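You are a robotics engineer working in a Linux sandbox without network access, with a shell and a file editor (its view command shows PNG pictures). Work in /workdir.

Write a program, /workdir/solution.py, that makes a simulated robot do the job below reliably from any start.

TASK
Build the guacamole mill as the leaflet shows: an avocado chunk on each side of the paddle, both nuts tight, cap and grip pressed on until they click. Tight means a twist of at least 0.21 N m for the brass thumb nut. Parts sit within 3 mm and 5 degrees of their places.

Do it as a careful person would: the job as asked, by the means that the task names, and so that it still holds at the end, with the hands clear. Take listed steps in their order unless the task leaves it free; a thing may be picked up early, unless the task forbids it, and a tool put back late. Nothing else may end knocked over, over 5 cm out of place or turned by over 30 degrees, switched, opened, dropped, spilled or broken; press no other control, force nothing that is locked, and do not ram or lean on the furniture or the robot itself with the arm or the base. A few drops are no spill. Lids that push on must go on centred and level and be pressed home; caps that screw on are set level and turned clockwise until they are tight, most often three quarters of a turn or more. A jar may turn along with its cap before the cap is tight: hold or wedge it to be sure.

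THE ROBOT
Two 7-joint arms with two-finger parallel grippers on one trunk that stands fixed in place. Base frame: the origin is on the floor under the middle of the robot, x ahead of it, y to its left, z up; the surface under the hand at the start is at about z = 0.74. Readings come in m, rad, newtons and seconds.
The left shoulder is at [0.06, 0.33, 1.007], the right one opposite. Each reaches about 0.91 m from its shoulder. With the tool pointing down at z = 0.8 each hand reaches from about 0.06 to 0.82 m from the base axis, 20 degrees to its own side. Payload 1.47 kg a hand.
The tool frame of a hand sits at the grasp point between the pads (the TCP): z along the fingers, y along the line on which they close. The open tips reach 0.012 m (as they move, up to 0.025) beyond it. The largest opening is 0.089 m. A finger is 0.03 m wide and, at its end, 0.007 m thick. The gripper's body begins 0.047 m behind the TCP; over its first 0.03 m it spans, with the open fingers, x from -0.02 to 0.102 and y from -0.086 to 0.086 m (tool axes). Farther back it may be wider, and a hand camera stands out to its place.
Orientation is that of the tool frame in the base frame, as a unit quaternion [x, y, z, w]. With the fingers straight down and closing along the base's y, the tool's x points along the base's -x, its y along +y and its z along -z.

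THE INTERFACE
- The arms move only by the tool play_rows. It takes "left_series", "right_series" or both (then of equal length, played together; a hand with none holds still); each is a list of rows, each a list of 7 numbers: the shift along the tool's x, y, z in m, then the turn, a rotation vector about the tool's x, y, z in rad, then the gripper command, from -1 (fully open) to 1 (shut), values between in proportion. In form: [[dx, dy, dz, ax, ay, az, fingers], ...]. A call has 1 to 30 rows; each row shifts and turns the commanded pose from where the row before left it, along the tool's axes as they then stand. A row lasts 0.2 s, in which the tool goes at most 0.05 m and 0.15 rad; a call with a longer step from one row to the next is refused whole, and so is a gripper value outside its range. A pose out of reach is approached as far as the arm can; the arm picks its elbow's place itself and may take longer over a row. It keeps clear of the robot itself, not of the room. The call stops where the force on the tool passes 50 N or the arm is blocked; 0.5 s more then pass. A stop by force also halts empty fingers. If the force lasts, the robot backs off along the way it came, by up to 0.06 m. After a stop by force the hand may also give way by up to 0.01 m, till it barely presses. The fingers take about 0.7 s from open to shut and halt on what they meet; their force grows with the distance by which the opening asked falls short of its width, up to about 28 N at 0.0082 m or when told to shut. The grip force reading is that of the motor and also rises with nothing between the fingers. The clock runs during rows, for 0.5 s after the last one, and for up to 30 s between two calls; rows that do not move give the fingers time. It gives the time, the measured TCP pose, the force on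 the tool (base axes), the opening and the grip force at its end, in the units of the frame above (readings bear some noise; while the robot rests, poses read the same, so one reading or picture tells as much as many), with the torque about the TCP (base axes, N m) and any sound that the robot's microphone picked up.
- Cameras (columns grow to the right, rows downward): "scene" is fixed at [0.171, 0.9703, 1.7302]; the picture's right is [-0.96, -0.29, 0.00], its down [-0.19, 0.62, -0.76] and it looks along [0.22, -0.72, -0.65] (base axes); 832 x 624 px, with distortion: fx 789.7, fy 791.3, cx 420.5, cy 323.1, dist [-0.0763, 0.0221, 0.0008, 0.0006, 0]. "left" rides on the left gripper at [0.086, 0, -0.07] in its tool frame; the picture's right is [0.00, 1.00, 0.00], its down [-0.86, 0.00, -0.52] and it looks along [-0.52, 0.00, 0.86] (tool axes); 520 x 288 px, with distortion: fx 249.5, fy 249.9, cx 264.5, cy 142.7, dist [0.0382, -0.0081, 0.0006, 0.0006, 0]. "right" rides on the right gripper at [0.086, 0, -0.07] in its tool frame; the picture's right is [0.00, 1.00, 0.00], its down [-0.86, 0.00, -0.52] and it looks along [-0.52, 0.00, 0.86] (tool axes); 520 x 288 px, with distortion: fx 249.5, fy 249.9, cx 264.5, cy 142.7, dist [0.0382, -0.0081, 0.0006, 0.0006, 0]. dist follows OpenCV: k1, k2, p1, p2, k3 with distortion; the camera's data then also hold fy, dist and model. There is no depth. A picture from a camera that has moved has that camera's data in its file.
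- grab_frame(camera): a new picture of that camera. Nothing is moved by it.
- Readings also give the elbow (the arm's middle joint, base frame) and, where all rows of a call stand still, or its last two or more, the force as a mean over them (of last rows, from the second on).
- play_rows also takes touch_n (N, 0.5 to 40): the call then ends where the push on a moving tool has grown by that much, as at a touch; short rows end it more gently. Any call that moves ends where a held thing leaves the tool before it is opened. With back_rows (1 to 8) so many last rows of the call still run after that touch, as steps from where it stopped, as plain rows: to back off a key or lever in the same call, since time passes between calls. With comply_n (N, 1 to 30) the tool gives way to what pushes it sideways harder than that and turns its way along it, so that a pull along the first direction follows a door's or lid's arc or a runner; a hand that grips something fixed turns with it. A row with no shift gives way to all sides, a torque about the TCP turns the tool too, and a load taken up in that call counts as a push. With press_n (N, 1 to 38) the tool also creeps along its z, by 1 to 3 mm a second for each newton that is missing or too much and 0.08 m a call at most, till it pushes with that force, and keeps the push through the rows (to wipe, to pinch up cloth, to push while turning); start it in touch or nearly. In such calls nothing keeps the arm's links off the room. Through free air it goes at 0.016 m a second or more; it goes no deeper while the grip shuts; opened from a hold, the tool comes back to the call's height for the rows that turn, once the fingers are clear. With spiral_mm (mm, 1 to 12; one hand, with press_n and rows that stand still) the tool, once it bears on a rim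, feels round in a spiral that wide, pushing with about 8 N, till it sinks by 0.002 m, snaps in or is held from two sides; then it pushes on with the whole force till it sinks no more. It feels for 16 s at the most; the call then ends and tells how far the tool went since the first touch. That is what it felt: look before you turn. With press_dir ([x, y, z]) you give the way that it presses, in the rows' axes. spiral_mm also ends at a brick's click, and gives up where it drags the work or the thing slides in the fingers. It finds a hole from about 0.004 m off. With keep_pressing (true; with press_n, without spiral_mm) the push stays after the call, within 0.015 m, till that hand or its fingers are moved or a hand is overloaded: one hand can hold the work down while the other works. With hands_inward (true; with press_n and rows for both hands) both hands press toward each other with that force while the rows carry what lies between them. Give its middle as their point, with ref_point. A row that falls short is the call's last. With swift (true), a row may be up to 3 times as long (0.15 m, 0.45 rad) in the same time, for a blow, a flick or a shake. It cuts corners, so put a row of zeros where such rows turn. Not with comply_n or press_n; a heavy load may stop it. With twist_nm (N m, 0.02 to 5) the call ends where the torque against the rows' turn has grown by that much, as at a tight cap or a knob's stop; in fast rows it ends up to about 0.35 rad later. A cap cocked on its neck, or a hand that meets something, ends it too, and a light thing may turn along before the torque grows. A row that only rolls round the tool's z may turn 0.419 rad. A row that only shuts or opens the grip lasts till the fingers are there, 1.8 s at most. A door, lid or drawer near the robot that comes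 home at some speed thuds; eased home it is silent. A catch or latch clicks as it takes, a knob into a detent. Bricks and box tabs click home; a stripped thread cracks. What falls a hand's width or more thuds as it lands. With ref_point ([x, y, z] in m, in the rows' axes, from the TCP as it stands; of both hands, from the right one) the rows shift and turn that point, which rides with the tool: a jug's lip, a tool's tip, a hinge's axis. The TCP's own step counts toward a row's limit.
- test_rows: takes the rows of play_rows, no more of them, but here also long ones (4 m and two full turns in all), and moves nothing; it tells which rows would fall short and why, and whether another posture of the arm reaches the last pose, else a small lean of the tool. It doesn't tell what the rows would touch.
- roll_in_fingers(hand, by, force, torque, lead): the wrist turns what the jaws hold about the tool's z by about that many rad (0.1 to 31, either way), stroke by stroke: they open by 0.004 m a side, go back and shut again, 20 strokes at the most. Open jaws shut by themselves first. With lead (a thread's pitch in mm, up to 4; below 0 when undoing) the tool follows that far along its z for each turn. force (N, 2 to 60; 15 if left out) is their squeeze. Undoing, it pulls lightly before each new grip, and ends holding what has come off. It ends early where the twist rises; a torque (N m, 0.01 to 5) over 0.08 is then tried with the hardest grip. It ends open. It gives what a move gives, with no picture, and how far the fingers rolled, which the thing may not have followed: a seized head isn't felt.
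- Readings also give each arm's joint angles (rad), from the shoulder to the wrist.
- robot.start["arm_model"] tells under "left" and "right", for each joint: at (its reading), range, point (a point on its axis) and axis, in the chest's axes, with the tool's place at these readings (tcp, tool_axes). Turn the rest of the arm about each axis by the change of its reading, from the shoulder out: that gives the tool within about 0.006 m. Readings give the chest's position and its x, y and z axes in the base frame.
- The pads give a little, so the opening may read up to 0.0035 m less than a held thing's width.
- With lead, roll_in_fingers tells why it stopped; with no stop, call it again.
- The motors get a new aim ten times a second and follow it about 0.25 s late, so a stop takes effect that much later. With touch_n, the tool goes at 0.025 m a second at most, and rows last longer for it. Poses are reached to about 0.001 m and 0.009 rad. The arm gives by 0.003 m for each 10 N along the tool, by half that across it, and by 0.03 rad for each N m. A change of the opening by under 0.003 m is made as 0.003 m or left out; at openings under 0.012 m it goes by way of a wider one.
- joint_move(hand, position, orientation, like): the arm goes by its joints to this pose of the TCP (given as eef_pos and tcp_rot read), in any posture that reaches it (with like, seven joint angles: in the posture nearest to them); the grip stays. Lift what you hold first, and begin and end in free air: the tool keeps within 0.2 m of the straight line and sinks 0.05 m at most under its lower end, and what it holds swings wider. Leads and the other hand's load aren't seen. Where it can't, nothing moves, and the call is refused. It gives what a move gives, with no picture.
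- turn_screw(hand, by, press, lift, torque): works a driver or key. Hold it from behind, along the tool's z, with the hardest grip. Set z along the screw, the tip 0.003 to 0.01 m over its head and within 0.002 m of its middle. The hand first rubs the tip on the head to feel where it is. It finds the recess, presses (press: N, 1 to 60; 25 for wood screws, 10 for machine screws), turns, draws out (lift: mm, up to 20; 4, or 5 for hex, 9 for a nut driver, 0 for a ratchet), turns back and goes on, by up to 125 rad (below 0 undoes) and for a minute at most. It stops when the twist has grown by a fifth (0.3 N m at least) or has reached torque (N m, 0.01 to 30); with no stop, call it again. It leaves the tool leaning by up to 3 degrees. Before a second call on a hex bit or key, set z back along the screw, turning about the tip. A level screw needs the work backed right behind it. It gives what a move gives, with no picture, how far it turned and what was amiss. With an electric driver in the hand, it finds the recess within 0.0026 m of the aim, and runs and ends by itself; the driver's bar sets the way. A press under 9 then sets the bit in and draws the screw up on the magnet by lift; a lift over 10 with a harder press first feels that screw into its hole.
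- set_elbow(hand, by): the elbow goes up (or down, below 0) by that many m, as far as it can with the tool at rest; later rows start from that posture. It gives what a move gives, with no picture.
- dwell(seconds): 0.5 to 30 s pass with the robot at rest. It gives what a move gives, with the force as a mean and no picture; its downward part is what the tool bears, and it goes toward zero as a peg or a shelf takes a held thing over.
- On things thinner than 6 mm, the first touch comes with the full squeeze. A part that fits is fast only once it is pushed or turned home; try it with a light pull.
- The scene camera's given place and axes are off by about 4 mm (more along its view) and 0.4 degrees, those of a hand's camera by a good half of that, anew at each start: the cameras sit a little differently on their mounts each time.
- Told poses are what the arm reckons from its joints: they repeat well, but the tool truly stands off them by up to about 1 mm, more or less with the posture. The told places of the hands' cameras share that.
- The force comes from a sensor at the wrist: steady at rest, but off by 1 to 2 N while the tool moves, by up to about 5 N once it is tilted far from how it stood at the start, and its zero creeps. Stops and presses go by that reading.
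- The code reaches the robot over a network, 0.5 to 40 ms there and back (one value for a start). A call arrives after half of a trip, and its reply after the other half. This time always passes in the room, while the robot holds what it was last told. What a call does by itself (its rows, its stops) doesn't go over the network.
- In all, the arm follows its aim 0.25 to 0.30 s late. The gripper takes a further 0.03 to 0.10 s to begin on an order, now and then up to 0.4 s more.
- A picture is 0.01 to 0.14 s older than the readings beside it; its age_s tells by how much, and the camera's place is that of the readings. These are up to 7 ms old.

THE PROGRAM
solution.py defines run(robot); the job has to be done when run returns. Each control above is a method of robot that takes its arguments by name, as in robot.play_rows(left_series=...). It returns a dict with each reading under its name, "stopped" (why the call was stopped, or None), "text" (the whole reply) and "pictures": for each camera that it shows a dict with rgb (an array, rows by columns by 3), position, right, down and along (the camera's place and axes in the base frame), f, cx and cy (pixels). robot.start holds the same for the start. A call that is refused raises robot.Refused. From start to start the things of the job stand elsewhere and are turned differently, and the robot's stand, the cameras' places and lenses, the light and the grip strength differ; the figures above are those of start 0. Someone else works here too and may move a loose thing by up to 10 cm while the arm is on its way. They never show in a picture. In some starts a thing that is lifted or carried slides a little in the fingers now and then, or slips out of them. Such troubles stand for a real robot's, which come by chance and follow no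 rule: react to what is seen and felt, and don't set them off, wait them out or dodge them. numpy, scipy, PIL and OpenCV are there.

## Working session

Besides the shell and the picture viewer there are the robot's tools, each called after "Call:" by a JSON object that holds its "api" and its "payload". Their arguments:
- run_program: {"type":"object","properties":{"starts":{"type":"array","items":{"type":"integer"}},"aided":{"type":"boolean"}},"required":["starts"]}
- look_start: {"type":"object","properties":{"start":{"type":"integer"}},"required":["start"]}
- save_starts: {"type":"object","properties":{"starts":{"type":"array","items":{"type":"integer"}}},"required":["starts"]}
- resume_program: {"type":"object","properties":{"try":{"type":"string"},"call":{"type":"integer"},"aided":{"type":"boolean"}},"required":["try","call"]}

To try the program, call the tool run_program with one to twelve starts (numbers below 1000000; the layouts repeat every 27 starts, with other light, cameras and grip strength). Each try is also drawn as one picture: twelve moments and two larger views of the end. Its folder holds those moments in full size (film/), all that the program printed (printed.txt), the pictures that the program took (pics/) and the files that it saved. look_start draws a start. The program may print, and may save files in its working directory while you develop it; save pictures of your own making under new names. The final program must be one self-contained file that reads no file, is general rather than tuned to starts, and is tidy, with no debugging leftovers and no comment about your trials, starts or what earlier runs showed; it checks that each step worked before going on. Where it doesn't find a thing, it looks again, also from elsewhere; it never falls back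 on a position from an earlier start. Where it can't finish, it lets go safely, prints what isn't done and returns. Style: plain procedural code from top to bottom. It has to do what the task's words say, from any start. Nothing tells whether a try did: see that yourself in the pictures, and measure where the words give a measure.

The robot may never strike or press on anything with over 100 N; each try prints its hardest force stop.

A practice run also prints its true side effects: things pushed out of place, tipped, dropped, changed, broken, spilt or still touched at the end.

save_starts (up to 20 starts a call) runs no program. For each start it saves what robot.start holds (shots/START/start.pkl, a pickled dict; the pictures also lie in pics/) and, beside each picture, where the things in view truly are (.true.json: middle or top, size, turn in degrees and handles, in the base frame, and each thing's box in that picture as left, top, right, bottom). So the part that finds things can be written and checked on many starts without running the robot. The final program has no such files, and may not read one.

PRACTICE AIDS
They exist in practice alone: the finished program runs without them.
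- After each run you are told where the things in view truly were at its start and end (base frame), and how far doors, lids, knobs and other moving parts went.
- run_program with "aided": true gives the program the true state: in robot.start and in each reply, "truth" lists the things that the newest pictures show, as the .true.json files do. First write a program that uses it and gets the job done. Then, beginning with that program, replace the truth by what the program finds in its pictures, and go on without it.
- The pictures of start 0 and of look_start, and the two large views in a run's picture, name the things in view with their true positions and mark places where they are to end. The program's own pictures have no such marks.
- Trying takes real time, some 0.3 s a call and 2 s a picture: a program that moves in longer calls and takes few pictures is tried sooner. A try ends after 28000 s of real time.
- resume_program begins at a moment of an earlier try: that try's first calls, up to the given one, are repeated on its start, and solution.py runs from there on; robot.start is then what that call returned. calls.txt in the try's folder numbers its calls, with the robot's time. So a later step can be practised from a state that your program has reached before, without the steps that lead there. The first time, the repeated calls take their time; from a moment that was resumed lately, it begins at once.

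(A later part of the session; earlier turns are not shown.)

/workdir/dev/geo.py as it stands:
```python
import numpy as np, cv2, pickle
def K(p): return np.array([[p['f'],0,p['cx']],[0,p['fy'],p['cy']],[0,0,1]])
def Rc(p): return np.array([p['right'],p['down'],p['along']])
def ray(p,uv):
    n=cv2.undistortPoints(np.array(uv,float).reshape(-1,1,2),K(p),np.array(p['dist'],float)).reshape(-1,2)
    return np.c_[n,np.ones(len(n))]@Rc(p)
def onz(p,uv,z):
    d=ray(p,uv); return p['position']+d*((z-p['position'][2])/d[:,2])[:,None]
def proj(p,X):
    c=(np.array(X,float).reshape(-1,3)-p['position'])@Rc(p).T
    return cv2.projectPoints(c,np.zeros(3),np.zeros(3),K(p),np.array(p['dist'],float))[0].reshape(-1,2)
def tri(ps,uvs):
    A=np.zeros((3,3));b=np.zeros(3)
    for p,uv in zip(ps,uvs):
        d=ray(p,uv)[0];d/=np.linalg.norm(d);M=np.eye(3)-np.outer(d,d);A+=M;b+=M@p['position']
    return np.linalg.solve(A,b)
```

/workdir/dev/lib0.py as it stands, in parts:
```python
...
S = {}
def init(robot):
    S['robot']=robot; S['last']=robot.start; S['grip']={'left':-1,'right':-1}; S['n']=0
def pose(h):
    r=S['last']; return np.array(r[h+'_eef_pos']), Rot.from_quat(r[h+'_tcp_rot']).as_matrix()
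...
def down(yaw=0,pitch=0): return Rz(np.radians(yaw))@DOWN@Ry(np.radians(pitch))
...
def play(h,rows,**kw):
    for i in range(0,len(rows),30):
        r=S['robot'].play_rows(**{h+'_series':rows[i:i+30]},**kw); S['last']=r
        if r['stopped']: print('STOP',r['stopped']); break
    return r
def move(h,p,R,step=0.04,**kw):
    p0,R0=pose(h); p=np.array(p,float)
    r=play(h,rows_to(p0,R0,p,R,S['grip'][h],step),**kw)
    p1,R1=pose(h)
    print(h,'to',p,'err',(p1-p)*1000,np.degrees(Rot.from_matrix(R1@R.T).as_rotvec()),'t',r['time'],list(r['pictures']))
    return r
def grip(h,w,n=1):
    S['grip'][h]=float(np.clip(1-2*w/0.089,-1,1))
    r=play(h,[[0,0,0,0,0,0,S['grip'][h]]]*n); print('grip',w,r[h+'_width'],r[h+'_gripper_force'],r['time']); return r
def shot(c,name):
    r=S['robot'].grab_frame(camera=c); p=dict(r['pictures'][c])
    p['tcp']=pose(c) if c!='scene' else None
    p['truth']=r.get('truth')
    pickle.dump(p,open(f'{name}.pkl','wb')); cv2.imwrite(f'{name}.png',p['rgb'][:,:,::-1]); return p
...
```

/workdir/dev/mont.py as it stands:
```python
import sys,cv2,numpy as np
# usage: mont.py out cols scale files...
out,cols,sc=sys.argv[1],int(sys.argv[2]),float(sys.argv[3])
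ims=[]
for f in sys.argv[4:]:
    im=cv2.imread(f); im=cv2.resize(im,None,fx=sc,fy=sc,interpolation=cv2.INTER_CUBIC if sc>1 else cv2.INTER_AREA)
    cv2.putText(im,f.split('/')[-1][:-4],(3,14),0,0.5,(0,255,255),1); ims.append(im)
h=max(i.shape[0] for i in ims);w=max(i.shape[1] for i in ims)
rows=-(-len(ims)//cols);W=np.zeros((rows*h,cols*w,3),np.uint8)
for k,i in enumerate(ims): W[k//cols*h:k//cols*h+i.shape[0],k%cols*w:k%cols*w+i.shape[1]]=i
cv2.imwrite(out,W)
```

View /workdir/m.png

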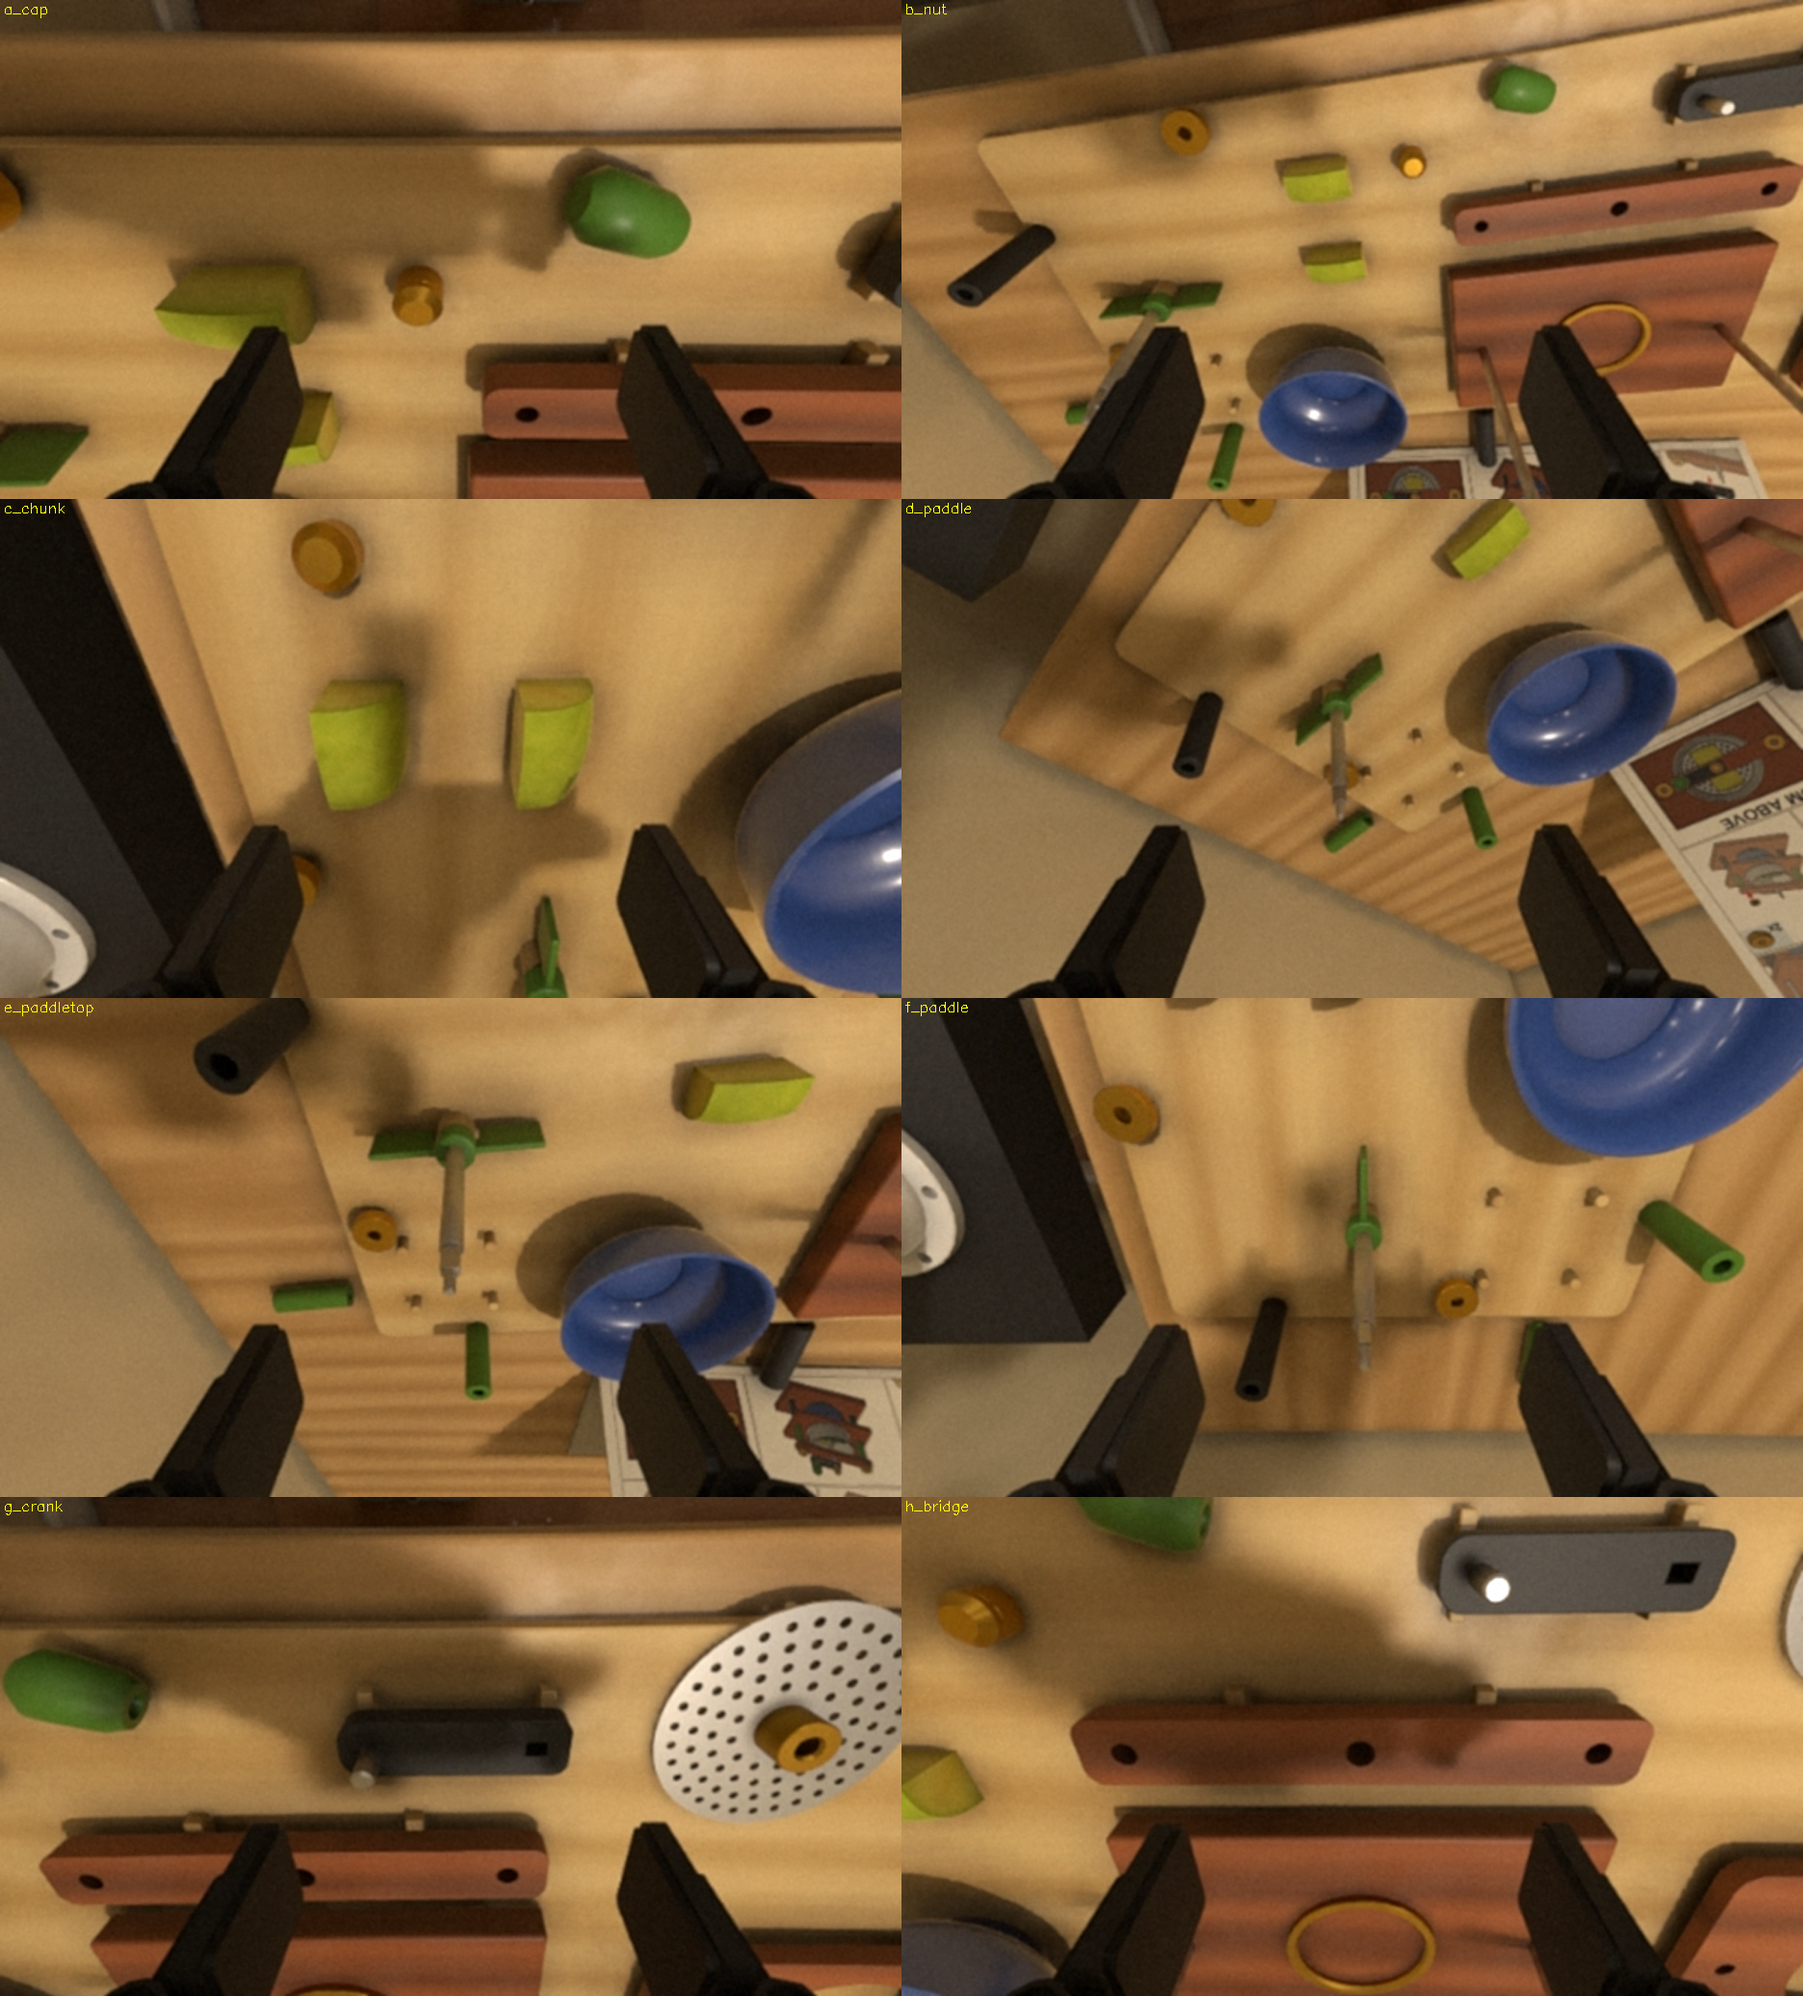

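View /workdir/m2.png

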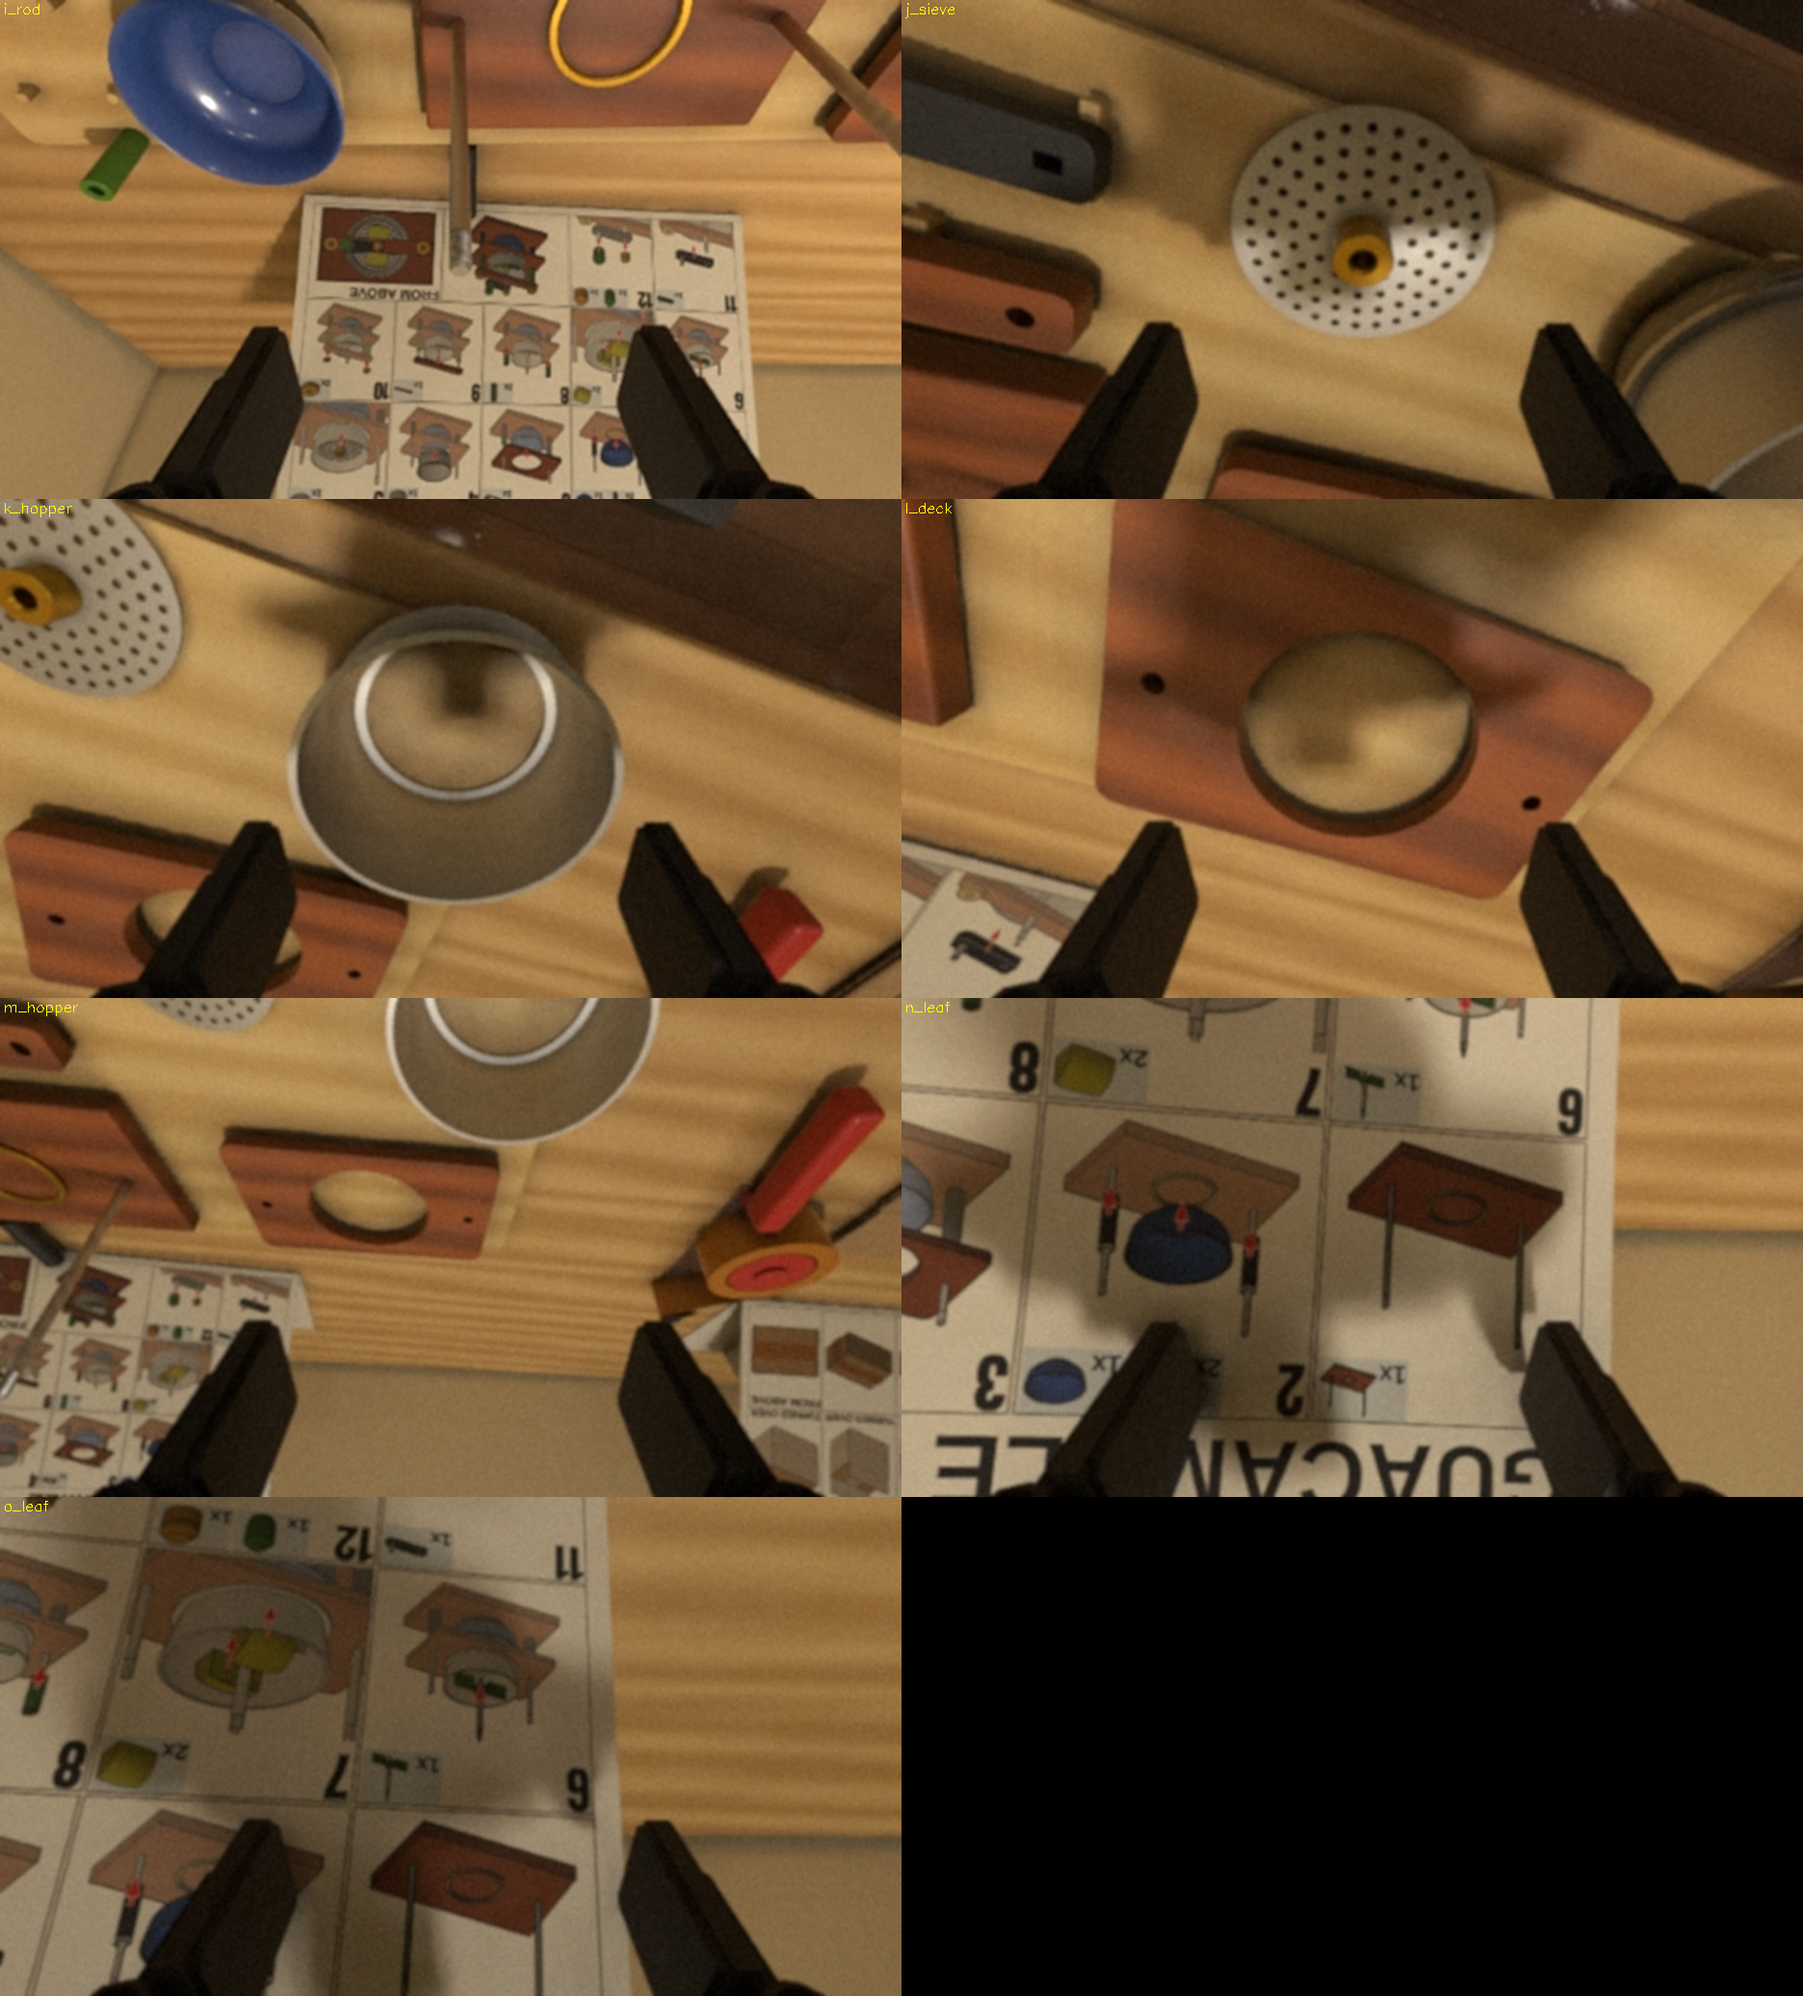

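```bash
cd /workdir; python3 -c "
import sys; sys.path.insert(0,'dev')
from geo import *
np.set_printoptions(precision=4,suppress=True)
L=lambda n:pickle.load(open(f'runs/006_start4/{n}.pkl','rb'))
k=1872/1821/1.8
print('wall',onz(L('f_paddle'),np.array([[1200-910,1445-1008],[1500-910,1448-1008]])*k,0.74))
print('tablecorner',onz(L('d_paddle'),np.array([[1010-910,742-504],[1530-910,985-504]])*k,0.74))
print('board',onz(L('f_paddle'),np.array([[1185-910,1328-1008],[1640-910,1328-1008],[1400-910,1331-1008]])*k,0.752))
print('board front',onz(L('a_cap'),np.array([[100,143],[800,138]])*k,0.752),'table front',onz(L('a_cap'),np.array([[100,36],[800,30]])*k,0.74))
print('board back',onz(L('i_rod'),np.array([[350,143],[800,146]])*k,0.752))
print('board left',onz(L('m_hopper'),np.array([[515,1258-1008],[540,1165-1008]])*k,0.752))
print('pegs',onz(L('f_paddle'),np.array([[1510-910,1205-1008],[1610-910,1205-1008],[1585-910,1287-1008],[1497-910,1288-1008]])*k,0.752))
"
cat > dev/lib1.py <<'E'
def rod(a,t):
    K=np.array([[0,-a[2],a[1]],[a[2],0,-a[0]],[-a[1],a[0],0]]); return np.eye(3)+np.sin(t)*K+(1-np.cos(t))*K@K
def fk(h,q,chest=np.array([0,0,1.007])):
    m=S['robot'].start['arm_model'][h]
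    R=np.eye(3);t=np.zeros(3);P=[];A=[]
    for i in range(7):
        a=np.array(m['axis'][i]);a/=np.linalg.norm(a);p=np.array(m['point'][i])
        P.append(R@p+t+chest);A.append(R@a)
        Ri=rod(a,q[i]-m['at'][i]); t=R@(p-Ri@p)+t; R=R@Ri
    return R@np.array(m['tcp'])+t+chest, R@np.array(m['tool_axes']).T, np.array(P),np.array(A)
def ik(h,p,R,q0,it=200):
    q=np.array(q0,float);rg=np.array(S['robot'].start['arm_model'][h]['range'])
    for k in range(it):
        x,Rx,P,A=fk(h,q)
        e=np.r_[p-x,0.3*Rot.from_matrix(R@Rx.T).as_rotvec()]
        if np.linalg.norm(e)<2e-4: break
        J=np.r_[np.cross(A,x-P).T,0.3*A.T]; J[:,2]=0
        dq=J.T@np.linalg.solve(J@J.T+1e-4*np.eye(6),e)
        q=np.clip(q+dq*min(1,0.3/np.abs(dq).max()),rg[:,0],rg[:,1])
    return q,np.linalg.norm(e)
def jmove(h,p,R,q3=0):
    best=None
    for q7 in (-2,0,2):
        q,e=ik(h,np.array(p),R,[0,0,q3,2,0,1.2,q7])
        if best is None or e<best[1]-1e-3: best=q,e
    r=S['robot'].joint_move(hand=h,position=[float(v) for v in p],orientation=Rot.from_matrix(R).as_quat().tolist(),like=best[0].tolist()); S['last']=r
    print('jmove',best,r[h+'_joint angles'],r[h+'_eef_pos'],r['time'],r['stopped'])
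E
cat > dev/e1.py <<'E'
def run(robot):
    init(robot)
    log=[]
    t0=time.time()
    move('left',[0.35,0.42,1.05],down(60))
    jmove('right',[0.42,-0.3,1.08],down(-90))
    print(S['last']['text'])
    h='right'
    for p,y in [([0.3,-0.3,1.05],-90),([0.3,-0.1,1.05],-90),([0.55,-0.1,1.05],-150),([0.55,-0.45,1.05],-180),([0.33,-0.45,1.0],-180),([0.33,-0.45,1.0],-270),([0.33,0.05,1.0],-270),([0.45,-0.3,1.05],-150),([0.42,-0.3,1.08],-90)]:
        q0=S['last'][h+'_joint angles']; a=pose(h)
        move(h,p,down(y)); print(S['last'][h+'_joint angles'],S['last'][h+'_elbow'])
        log.append((q0,a,pose(h),S['last'][h+'_joint angles']))
    pickle.dump(log,open('log.pkl','wb'))
    print('real',time.time()-t0)
    for rows in [[[0]*6+[-1]],[[0]*6+[-1]]*3,[[0.0005,0,0,0,0,0,-1]],[[0.0005,0,0,0,0,0,-1]],[[-0.001,0,0,0,0,0,-1]],[[0,0.0003,0,0,0,0,-1]],[[0,0.0003,0,0,0,0,-1]],[[0,0,0.0003,0,0,0,-1]],[[0,0,0.0003,0,0,0,-1]],[[0,0,0,0.004,0,0,-1]],[[0,0,0,0.004,0,0,-1]],[[0,0,0,0,0,0.004,-1]]]:
        r=play(h,rows); print(rows[0],len(rows),r[h+'_eef_pos'],r[h+'_tcp_rot'],r[h+'_ft_force'],r['time'])
    print('real',time.time()-t0)
    r=robot.test_rows(right_series=[[0.5,0,0,0,0,0,-1],[-0.9,0,0,0,0,0,-1]]); print(r)
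    r=robot.test_rows(right_series=[[0.05,0,0,0,0,0,-1]]); print(r)
    print('real',time.time()-t0)
    # gripper geometry: the left camera looks at the right hand
    move('right',[0.5,-0.10,1.06],down(-90))
    jmove('left',[0.5,0.15,1.12],down(-90,-59))
    shot('left','g0')
    move('right',[0.5,-0.10,1.06],down(-180))
    shot('left','g1')
    grip('right',0.02); shot('left','g2'); shot('right','f20')
    move('right',[0.5,-0.10,1.06],down(-270))
    shot('left','g3')
    grip('right',0.0);shot('left','g4'); shot('right','f0')
    grip('right',0.05); shot('right','f50')
    shot('scene','sc')
    print('real',time.time()-t0)
E
cat dev/lib0.py dev/lib1.py dev/e1.py > solution.py
```

```text
wall [[ 0.2208 -0.5738  0.74  ]
 [ 0.4935 -0.5768  0.74  ]]
tablecorner [[ 0.2162 -0.5717  0.74  ]
 [ 1.0318 -0.5759  0.74  ]]
board [[ 0.2433 -0.4268  0.752 ]
 [ 0.5663 -0.425   0.752 ]
 [ 0.3974 -0.4294  0.752 ]]
board front [[ 0.2406 -0.2325  0.752 ]
 [ 0.239  -0.0148  0.752 ]] table front [[ 0.2118 -0.2284  0.74  ]
 [ 0.2101 -0.0187  0.74  ]]
board back [[ 0.568  -0.181   0.752 ]
 [ 0.5735  0.1726  0.752 ]]
board left [[0.5511 0.4345 0.752 ]
 [0.4123 0.4286 0.752 ]]
pegs [[ 0.4603 -0.3304  0.752 ]
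 [ 0.5194 -0.3305  0.752 ]
 [ 0.5197 -0.3901  0.752 ]
 [ 0.4615 -0.3913  0.752 ]]
```

Call:
{"api": "run_program", "payload": {"starts": [3], "aided": true}}

```text
start 3: the program ran to its end; ended at 53 s after 41 calls; force stops 0; side effects: none; picture: runs/007_start3/film.png
truly, at the start (base frame, m): mill base middle [0.565, -0.05, 0.852], turned -90.0 degrees; little blue bowl middle [0.699, -0.348, 0.774], turned -82.0 degrees; long spacer middle [0.681, -0.235, 0.777], turned 132.0 degrees; short spacer middle [0.466, -0.468, 0.782], turned -174.0 degrees; long spacer middle [0.397, -0.519, 0.749], turned -1.0 degrees; short spacer middle [0.609, -0.528, 0.749], turned -176.0 degrees; hopper deck middle [0.585, 0.24, 0.767], turned -90.0 degrees; steel hopper middle [0.426, 0.369, 0.785], turned -5.0 degrees; sieve disc middle [0.373, 0.156, 0.761], turned 152.0 degrees; mashing paddle middle [0.48, -0.395, 0.816], turned -90.0 degrees; peeled avocado chunk middle [0.472, -0.25, 0.766], turned -90.0 degrees; peeled avocado chunk middle [0.402, -0.25, 0.766], turned -90.0 degrees; bearing bridge middle [0.445, -0.05, 0.768], turned -90.0 degrees; black crank middle [0.38, 0.019, 0.777], turned -90.0 degrees; brass thumb nut middle [0.343, -0.45, 0.759], turned 127.0 degrees; brass thumb nut middle [0.382, -0.333, 0.759], turned -168.0 degrees
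truly, at the end (base frame, m): mill base middle [0.565, -0.05, 0.852], turned -90.0 degrees; little blue bowl middle [0.699, -0.348, 0.774], turned -82.0 degrees; long spacer middle [0.681, -0.235, 0.777], turned 132.0 degrees; short spacer middle [0.466, -0.468, 0.782], turned -174.0 degrees; long spacer middle [0.397, -0.519, 0.749], turned -1.0 degrees; short spacer middle [0.609, -0.528, 0.749], turned -176.0 degrees; hopper deck middle [0.585, 0.24, 0.767], turned -90.0 degrees; steel hopper middle [0.426, 0.369, 0.785], turned -5.0 degrees; sieve disc middle [0.373, 0.156, 0.761], turned 152.0 degrees; mashing paddle middle [0.48, -0.395, 0.816], turned -90.0 degrees; peeled avocado chunk middle [0.472, -0.25, 0.766], turned -90.0 degrees; peeled avocado chunk middle [0.402, -0.25, 0.766], turned -90.0 degrees; bearing bridge middle [0.445, -0.05, 0.768], turned -90.0 degrees; black crank middle [0.38, 0.019, 0.777], turned -90.0 degrees; brass thumb nut middle [0.343, -0.45, 0.759], turned 127.0 degrees; brass thumb nut middle [0.382, -0.333, 0.759], turned -168.0 degrees
top_z': [0.74, 0.815]}, {'name': 'short spacer', 'centre': [0.466, -0.468, 0.782], 'size': [0.02, 0.02, 0.06], 'yaw': -174.0, 'tilt': 0, 'foot_top_z': [0.752, 0.812]}, {'name': 'long spacer', 'centre': [0.397, -0.519, 0.749], 'size': [0.02, 0.02, 0.075], 'yaw': -1.0, 'tilt': 90, 'foot_top_z': [0.736, 0.762]}, {'name': 'short spacer', 'centre': [0.609, -0.528, 0.749], 'size': [0.02, 0.02, 0.06], 'yaw': -176.0, 'tilt': 90, 'foot_top_z': [0.736, 0.762]}, {'name': 'hopper deck', 'centre': [0.585, 0.24, 0.767], 'size': [0.224, 0.144, 0.012], 'yaw': -90.0, 'tilt': 0, 'foot_top_z': [0.761, 0.773]}, {'name': 'steel hopper', 'centre': [0.426, 0.369, 0.785], 'size': [0.128, 0.128, 0.066], 'yaw': -5.0,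 'tilt': 0, 'foot_top_z': [0.752, 0.818]}, {'name': 'sieve disc', 'centre': [0.373, 0.156, 0.761], 'size': [0.1, 0.1, 0.019], 'yaw': 152.0, 'tilt': 0, 'foot_top_z': [0.752, 0.771]}, {'name': 'mashing paddle', 'centre': [0.48, -0.395, 0.816], 'size': [0.094, 0.022, 0.128], 'yaw': -90.0, 'tilt': 0, 'foot_top_z': [0.752, 0.88]}, {'name': 'peeled avocado chunk', 'centre': [0.472, -0.25, 0.766], 'size': [0.042, 0.029, 0.029], 'yaw': -90.0, 'tilt': 0, 'foot_top_z': [0.752, 0.781]}, {'name': 'peeled avocado chunk', 'centre': [0.402, -0.25, 0.766], 'size': [0.042, 0.029, 0.029], 'yaw': -90.0, 'tilt': 0, 'foot_top_z': [0.752, 0.781]}, {'name': 'bearing bridge', 'centre': [0.445, -0.05, 0.768], 'size': [0.22, 0.03, 0.014], 'yaw': -90.0, 'tilt': 0, 'foot_top_z': [0.761, 0.775]}, {'name': 'black crank', 'centre': [0.38, 0.019, 0.777], 'size': [0.088, 0.024, 0.032], 'yaw': -90.0, 'tilt': 0, 'foot_top_z': [0.761, 0.793]}, {'name': 'brass thumb nut', 'centre': [0.343, -0.45, 0.759], 'size': [0.03, 0.03, 0.014], 'yaw': 127.0, 'tilt': 0, 'foot_top_z': [0.752, 0.766]}, {'name': 'brass thumb nut', 'centre': [0.382, -0.333, 0.759], 'size': [0.03, 0.03, 0.014], 'yaw': -168.0, 'tilt': 0, 'foot_top_z': [0.752, 0.766]}], 'pictures': {}}
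real 66.71270942687988
right to [ 0.5  -0.1   1.06] err [ 0.5 -0.3 -0.6] [-0.1621  0.4862 -0.    ] t 39.5 []
jmove (array([-0.0533, -0.1136,  0.    ,  2.0129,  1.0403,  1.4475,  1.261 ]), np.float64(7.930871727240748e-05)) [-0.047, -0.112, -0.005, 2.011, 1.04, 1.45, 1.26] [0.4998, 0.1495, 1.1203] 44.1 None
right to [ 0.5  -0.1   1.06] err [ 0.   0.1 -0.5] [-0.3438 -0.2292 -0.4584] t 47.1 []
grip 0.02 0.0196 0.1 48.2
right to [ 0.5  -0.1   1.06] err [ 0.  -0.1 -0.7] [ 0.  0. -0.] t 51.2 []
grip 0.0 0.0 21.3 52.2
grip 0.05 0.0504 0.1 53.4
real 103.71291971206665
```

```bash
cd /workdir; cut -c1-420 runs/007_start3/printed.txt | grep -v "^left_\|^chest"; python3 dev/mont.py m.png 3 1.2 runs/007_start3/g?.png runs/007_start3/f*0.png
```

```text
left to [0.35 0.42 1.05] err [-0.5 -0.3  0.8] [0.2977 0.1719 0.2572] t 2.8 []
jmove (array([ 0.0832, -0.3967,  0.    ,  2.1066, -0.    ,  1.4316, -1.4875]), np.float64(4.388255545235808e-05)) [0.08, -0.394, 0.003, 2.105, 0.0, 1.433, -1.487] [0.4204, -0.3, 1.0799] 4.9 None
time: 4.9
right_eef_pos: [0.4204, -0.3, 1.0799]
right_tcp_rot: [0.708, 0.707, -0.001, -0.001]
right_ft_force: [-0.1, -0.3, 0.1]
right_ft_torque: [0.04, -0.01, 0.0]
right_width: 0.0888
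right_gripper_force: 0.1
right_joint angles: [0.08, -0.394, 0.003, 2.105, 0.0, 1.433, -1.487]
right_elbow: [-0.0039, -0.3349, 1.298]
right to [ 0.3  -0.3   1.05] err [-0.7  0.  -1.2] [ 0.     -0.3242 -0.    ] t 6.3 []
[0.103, -0.84, 0.014, 2.478, 0.009, 1.496, -1.457] [-0.122, -0.348, 1.242]
right to [ 0.3  -0.1   1.05] err [-0.1  0.5  0.9] [-0.081 -0.081 -0.   ] t 8.2 []
[0.213, -0.562, 0.424, 2.264, 0.222, 1.401, -1.03] [-0.0569, -0.3329, 1.2801]
right to [ 0.55 -0.1   1.05] err [ 0.  -0.6  0.7] [-0.0079  0.4722  0.1285] t 11.1 []
[0.031, 0.246, 0.475, 1.52, -0.11, 1.408, -0.012] [0.176, -0.3021, 1.28]
right to [ 0.55 -0.45  1.05] err [-0.2  0.  -1.2] [ 0.1146  0.     -0.2292] t 13.6 []
[-0.353, 0.086, 0.117, 1.705, -0.009, 1.351, -0.23] [0.1341, -0.3509, 1.295]
right to [ 0.33 -0.45  1.  ] err [ 0.2 -0.7 -0.6] [ 0.     -0.3438 -0.1146] t 15.5 []
[-0.471, -0.635, 0.038, 2.508, 0.028, 1.264, -0.447] [-0.0561, -0.2689, 1.2739]
right to [ 0.33 -0.45  1.  ] err [ 0.4 -0.2  0.3] [-0.2429 -0.081   0.4049] t 18.5 []
[-0.834, -0.675, 0.332, 2.499, 0.211, 1.293, 0.934] [-0.0237, -0.2119, 1.267]
right to [0.33 0.05 1.  ] err [1.  0.5 0.6] [ 0.2431  0.081  -0.1621] t 22.4 []
[-0.796, -0.794, 1.337, 1.922, 0.773, 1.485, 1.937] [-0.0442, -0.1512, 1.221]
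right to [ 0.45 -0.3   1.05] err [ 0.8 -0.2  0.2] [-0.17    0.1917 -0.0929] t 26.1 []
[-0.503, -0.337, 0.492, 2.096, 0.159, 1.353, -0.592] [0.0249, -0.283, 1.299]
right to [ 0.42 -0.3   1.08] err [0.  0.1 0.4] [ 0.1621 -0.3242  0.3242] t 28.3 []
[-0.318, -0.426, 0.314, 2.107, 0.133, 1.438, -1.621] [-0.0069, -0.2908, 1.2952]
real 48.12479281425476
[0, 0, 0, 0, 0, 0, -1] 1 [0.4201, -0.2999, 1.0802] [0.707, 0.708, 0.002, 0.0] [0.4, -0.2, -0.1] 29.0
[0, 0, 0, 0, 0, 0, -1] 3 [0.4201, -0.2999, 1.0802] [0.707, 0.708, 0.002, 0.0] [0.2, 0.0, 0.2] 30.2
[0.0005, 0, 0, 0, 0, 0, -1] 1 [0.4201, -0.2999, 1.0802] [0.707, 0.708, 0.002, 0.0] [0.1, -0.3, 0.0] 30.9
[0.0005, 0, 0, 0, 0, 0, -1] 1 [0.4201, -0.2999, 1.0802] [0.707, 0.708, 0.002, 0.0] [0.2, -0.1, 0.2] 31.7
[-0.001, 0, 0, 0, 0, 0, -1] 1 [0.4201, -0.2999, 1.0802] [0.707, 0.708, 0.002, 0.0] [0.2, 0.0, 0.3] 32.4
[0, 0.0003, 0, 0, 0, 0, -1] 1 [0.4201, -0.2999, 1.0802] [0.707, 0.708, 0.002, 0.0] [0.1, -0.2, -0.2] 33.2
[0, 0.0003, 0, 0, 0, 0, -1] 1 [0.4201, -0.2999, 1.0802] [0.707, 0.708, 0.002, 0.0] [0.3, -0.4, 0.1] 33.9
[0, 0, 0.0003, 0, 0, 0, -1] 1 [0.4201, -0.2999, 1.0802] [0.707, 0.708, 0.002, 0.0] [0.0, -0.1, 0.2] 34.7
[0, 0, 0.0003, 0, 0, 0, -1] 1 [0.4203, -0.3, 1.0792] [0.707, 0.708, 0.002, 0.0] [-0.2, -0.2, -0.1] 35.4
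[0, 0, 0, 0.004, 0, 0, -1] 1 [0.4203, -0.3, 1.0793] [0.707, 0.708, 0.002, 0.0] [0.0, -0.1, 0.2] 36.2
[0, 0, 0, 0.004, 0, 0, -1] 1 [0.4204, -0.3001, 1.0792] [0.706, 0.708, 0.001, -0.004] [-0.1, 0.1, -0.1] 37.0
[0, 0, 0, 0, 0, 0.004, -1] 1 [0.4204, -0.3, 1.0793] [0.707, 0.708, 0.001, -0.003] [0.2, 0.1, 0.0] 37.7
real 66.22581386566162
{'stopped': None, 'text': 'every row is in reach', 'every row is in reach': '', 'truth': [{'name': 'mill base', 'centre': [0.565, -0.05, 0.852], 'size': [0.23, 0.15, 0.199], 'yaw': -90.0, 'tilt': 0, 'foot_top_z': [0.752, 0.951]}, {'name': 'little blue bowl', 'centre': [0.699, -0.348, 0.774], 'size': [0.126, 0.123, 0.056], 'yaw': -82.0, 'tilt': 13, 'foot_top_z': [0.731, 0.817]}, {'name': 'long spacer', 'centre': [0.68
{'stopped': None, 'text': 'every row is in reach', 'every row is in reach': '', 'truth': [{'name': 'mill base', 'centre': [0.565, -0.05, 0.852], 'size': [0.23, 0.15, 0.199], 'yaw': -90.0, 'tilt': 0, 'foot_top_z': [0.752, 0.951]}, {'name': 'little blue bowl', 'centre': [0.699, -0.348, 0.774], 'size': [0.126, 0.123, 0.056], 'yaw': -82.0, 'tilt': 13, 'foot_top_z': [0.731, 0.817]}, {'name': 'long spacer', 'centre': [0.68
real 66.71270942687988
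right to [ 0.5  -0.1   1.06] err [ 0.5 -0.3 -0.6] [-0.1621  0.4862 -0.    ] t 39.5 []
jmove (array([-0.0533, -0.1136,  0.    ,  2.0129,  1.0403,  1.4475,  1.261 ]), np.float64(7.930871727240748e-05)) [-0.047, -0.112, -0.005, 2.011, 1.04, 1.45, 1.26] [0.4998, 0.1495, 1.1203] 44.1 None
right to [ 0.5  -0.1   1.06] err [ 0.   0.1 -0.5] [-0.3438 -0.2292 -0.4584] t 47.1 []
grip 0.02 0.0196 0.1 48.2
right to [ 0.5  -0.1   1.06] err [ 0.  -0.1 -0.7] [ 0.  0. -0.] t 51.2 []
grip 0.0 0.0 21.3 52.2
grip 0.05 0.0504 0.1 53.4
real 103.71291971206665
```

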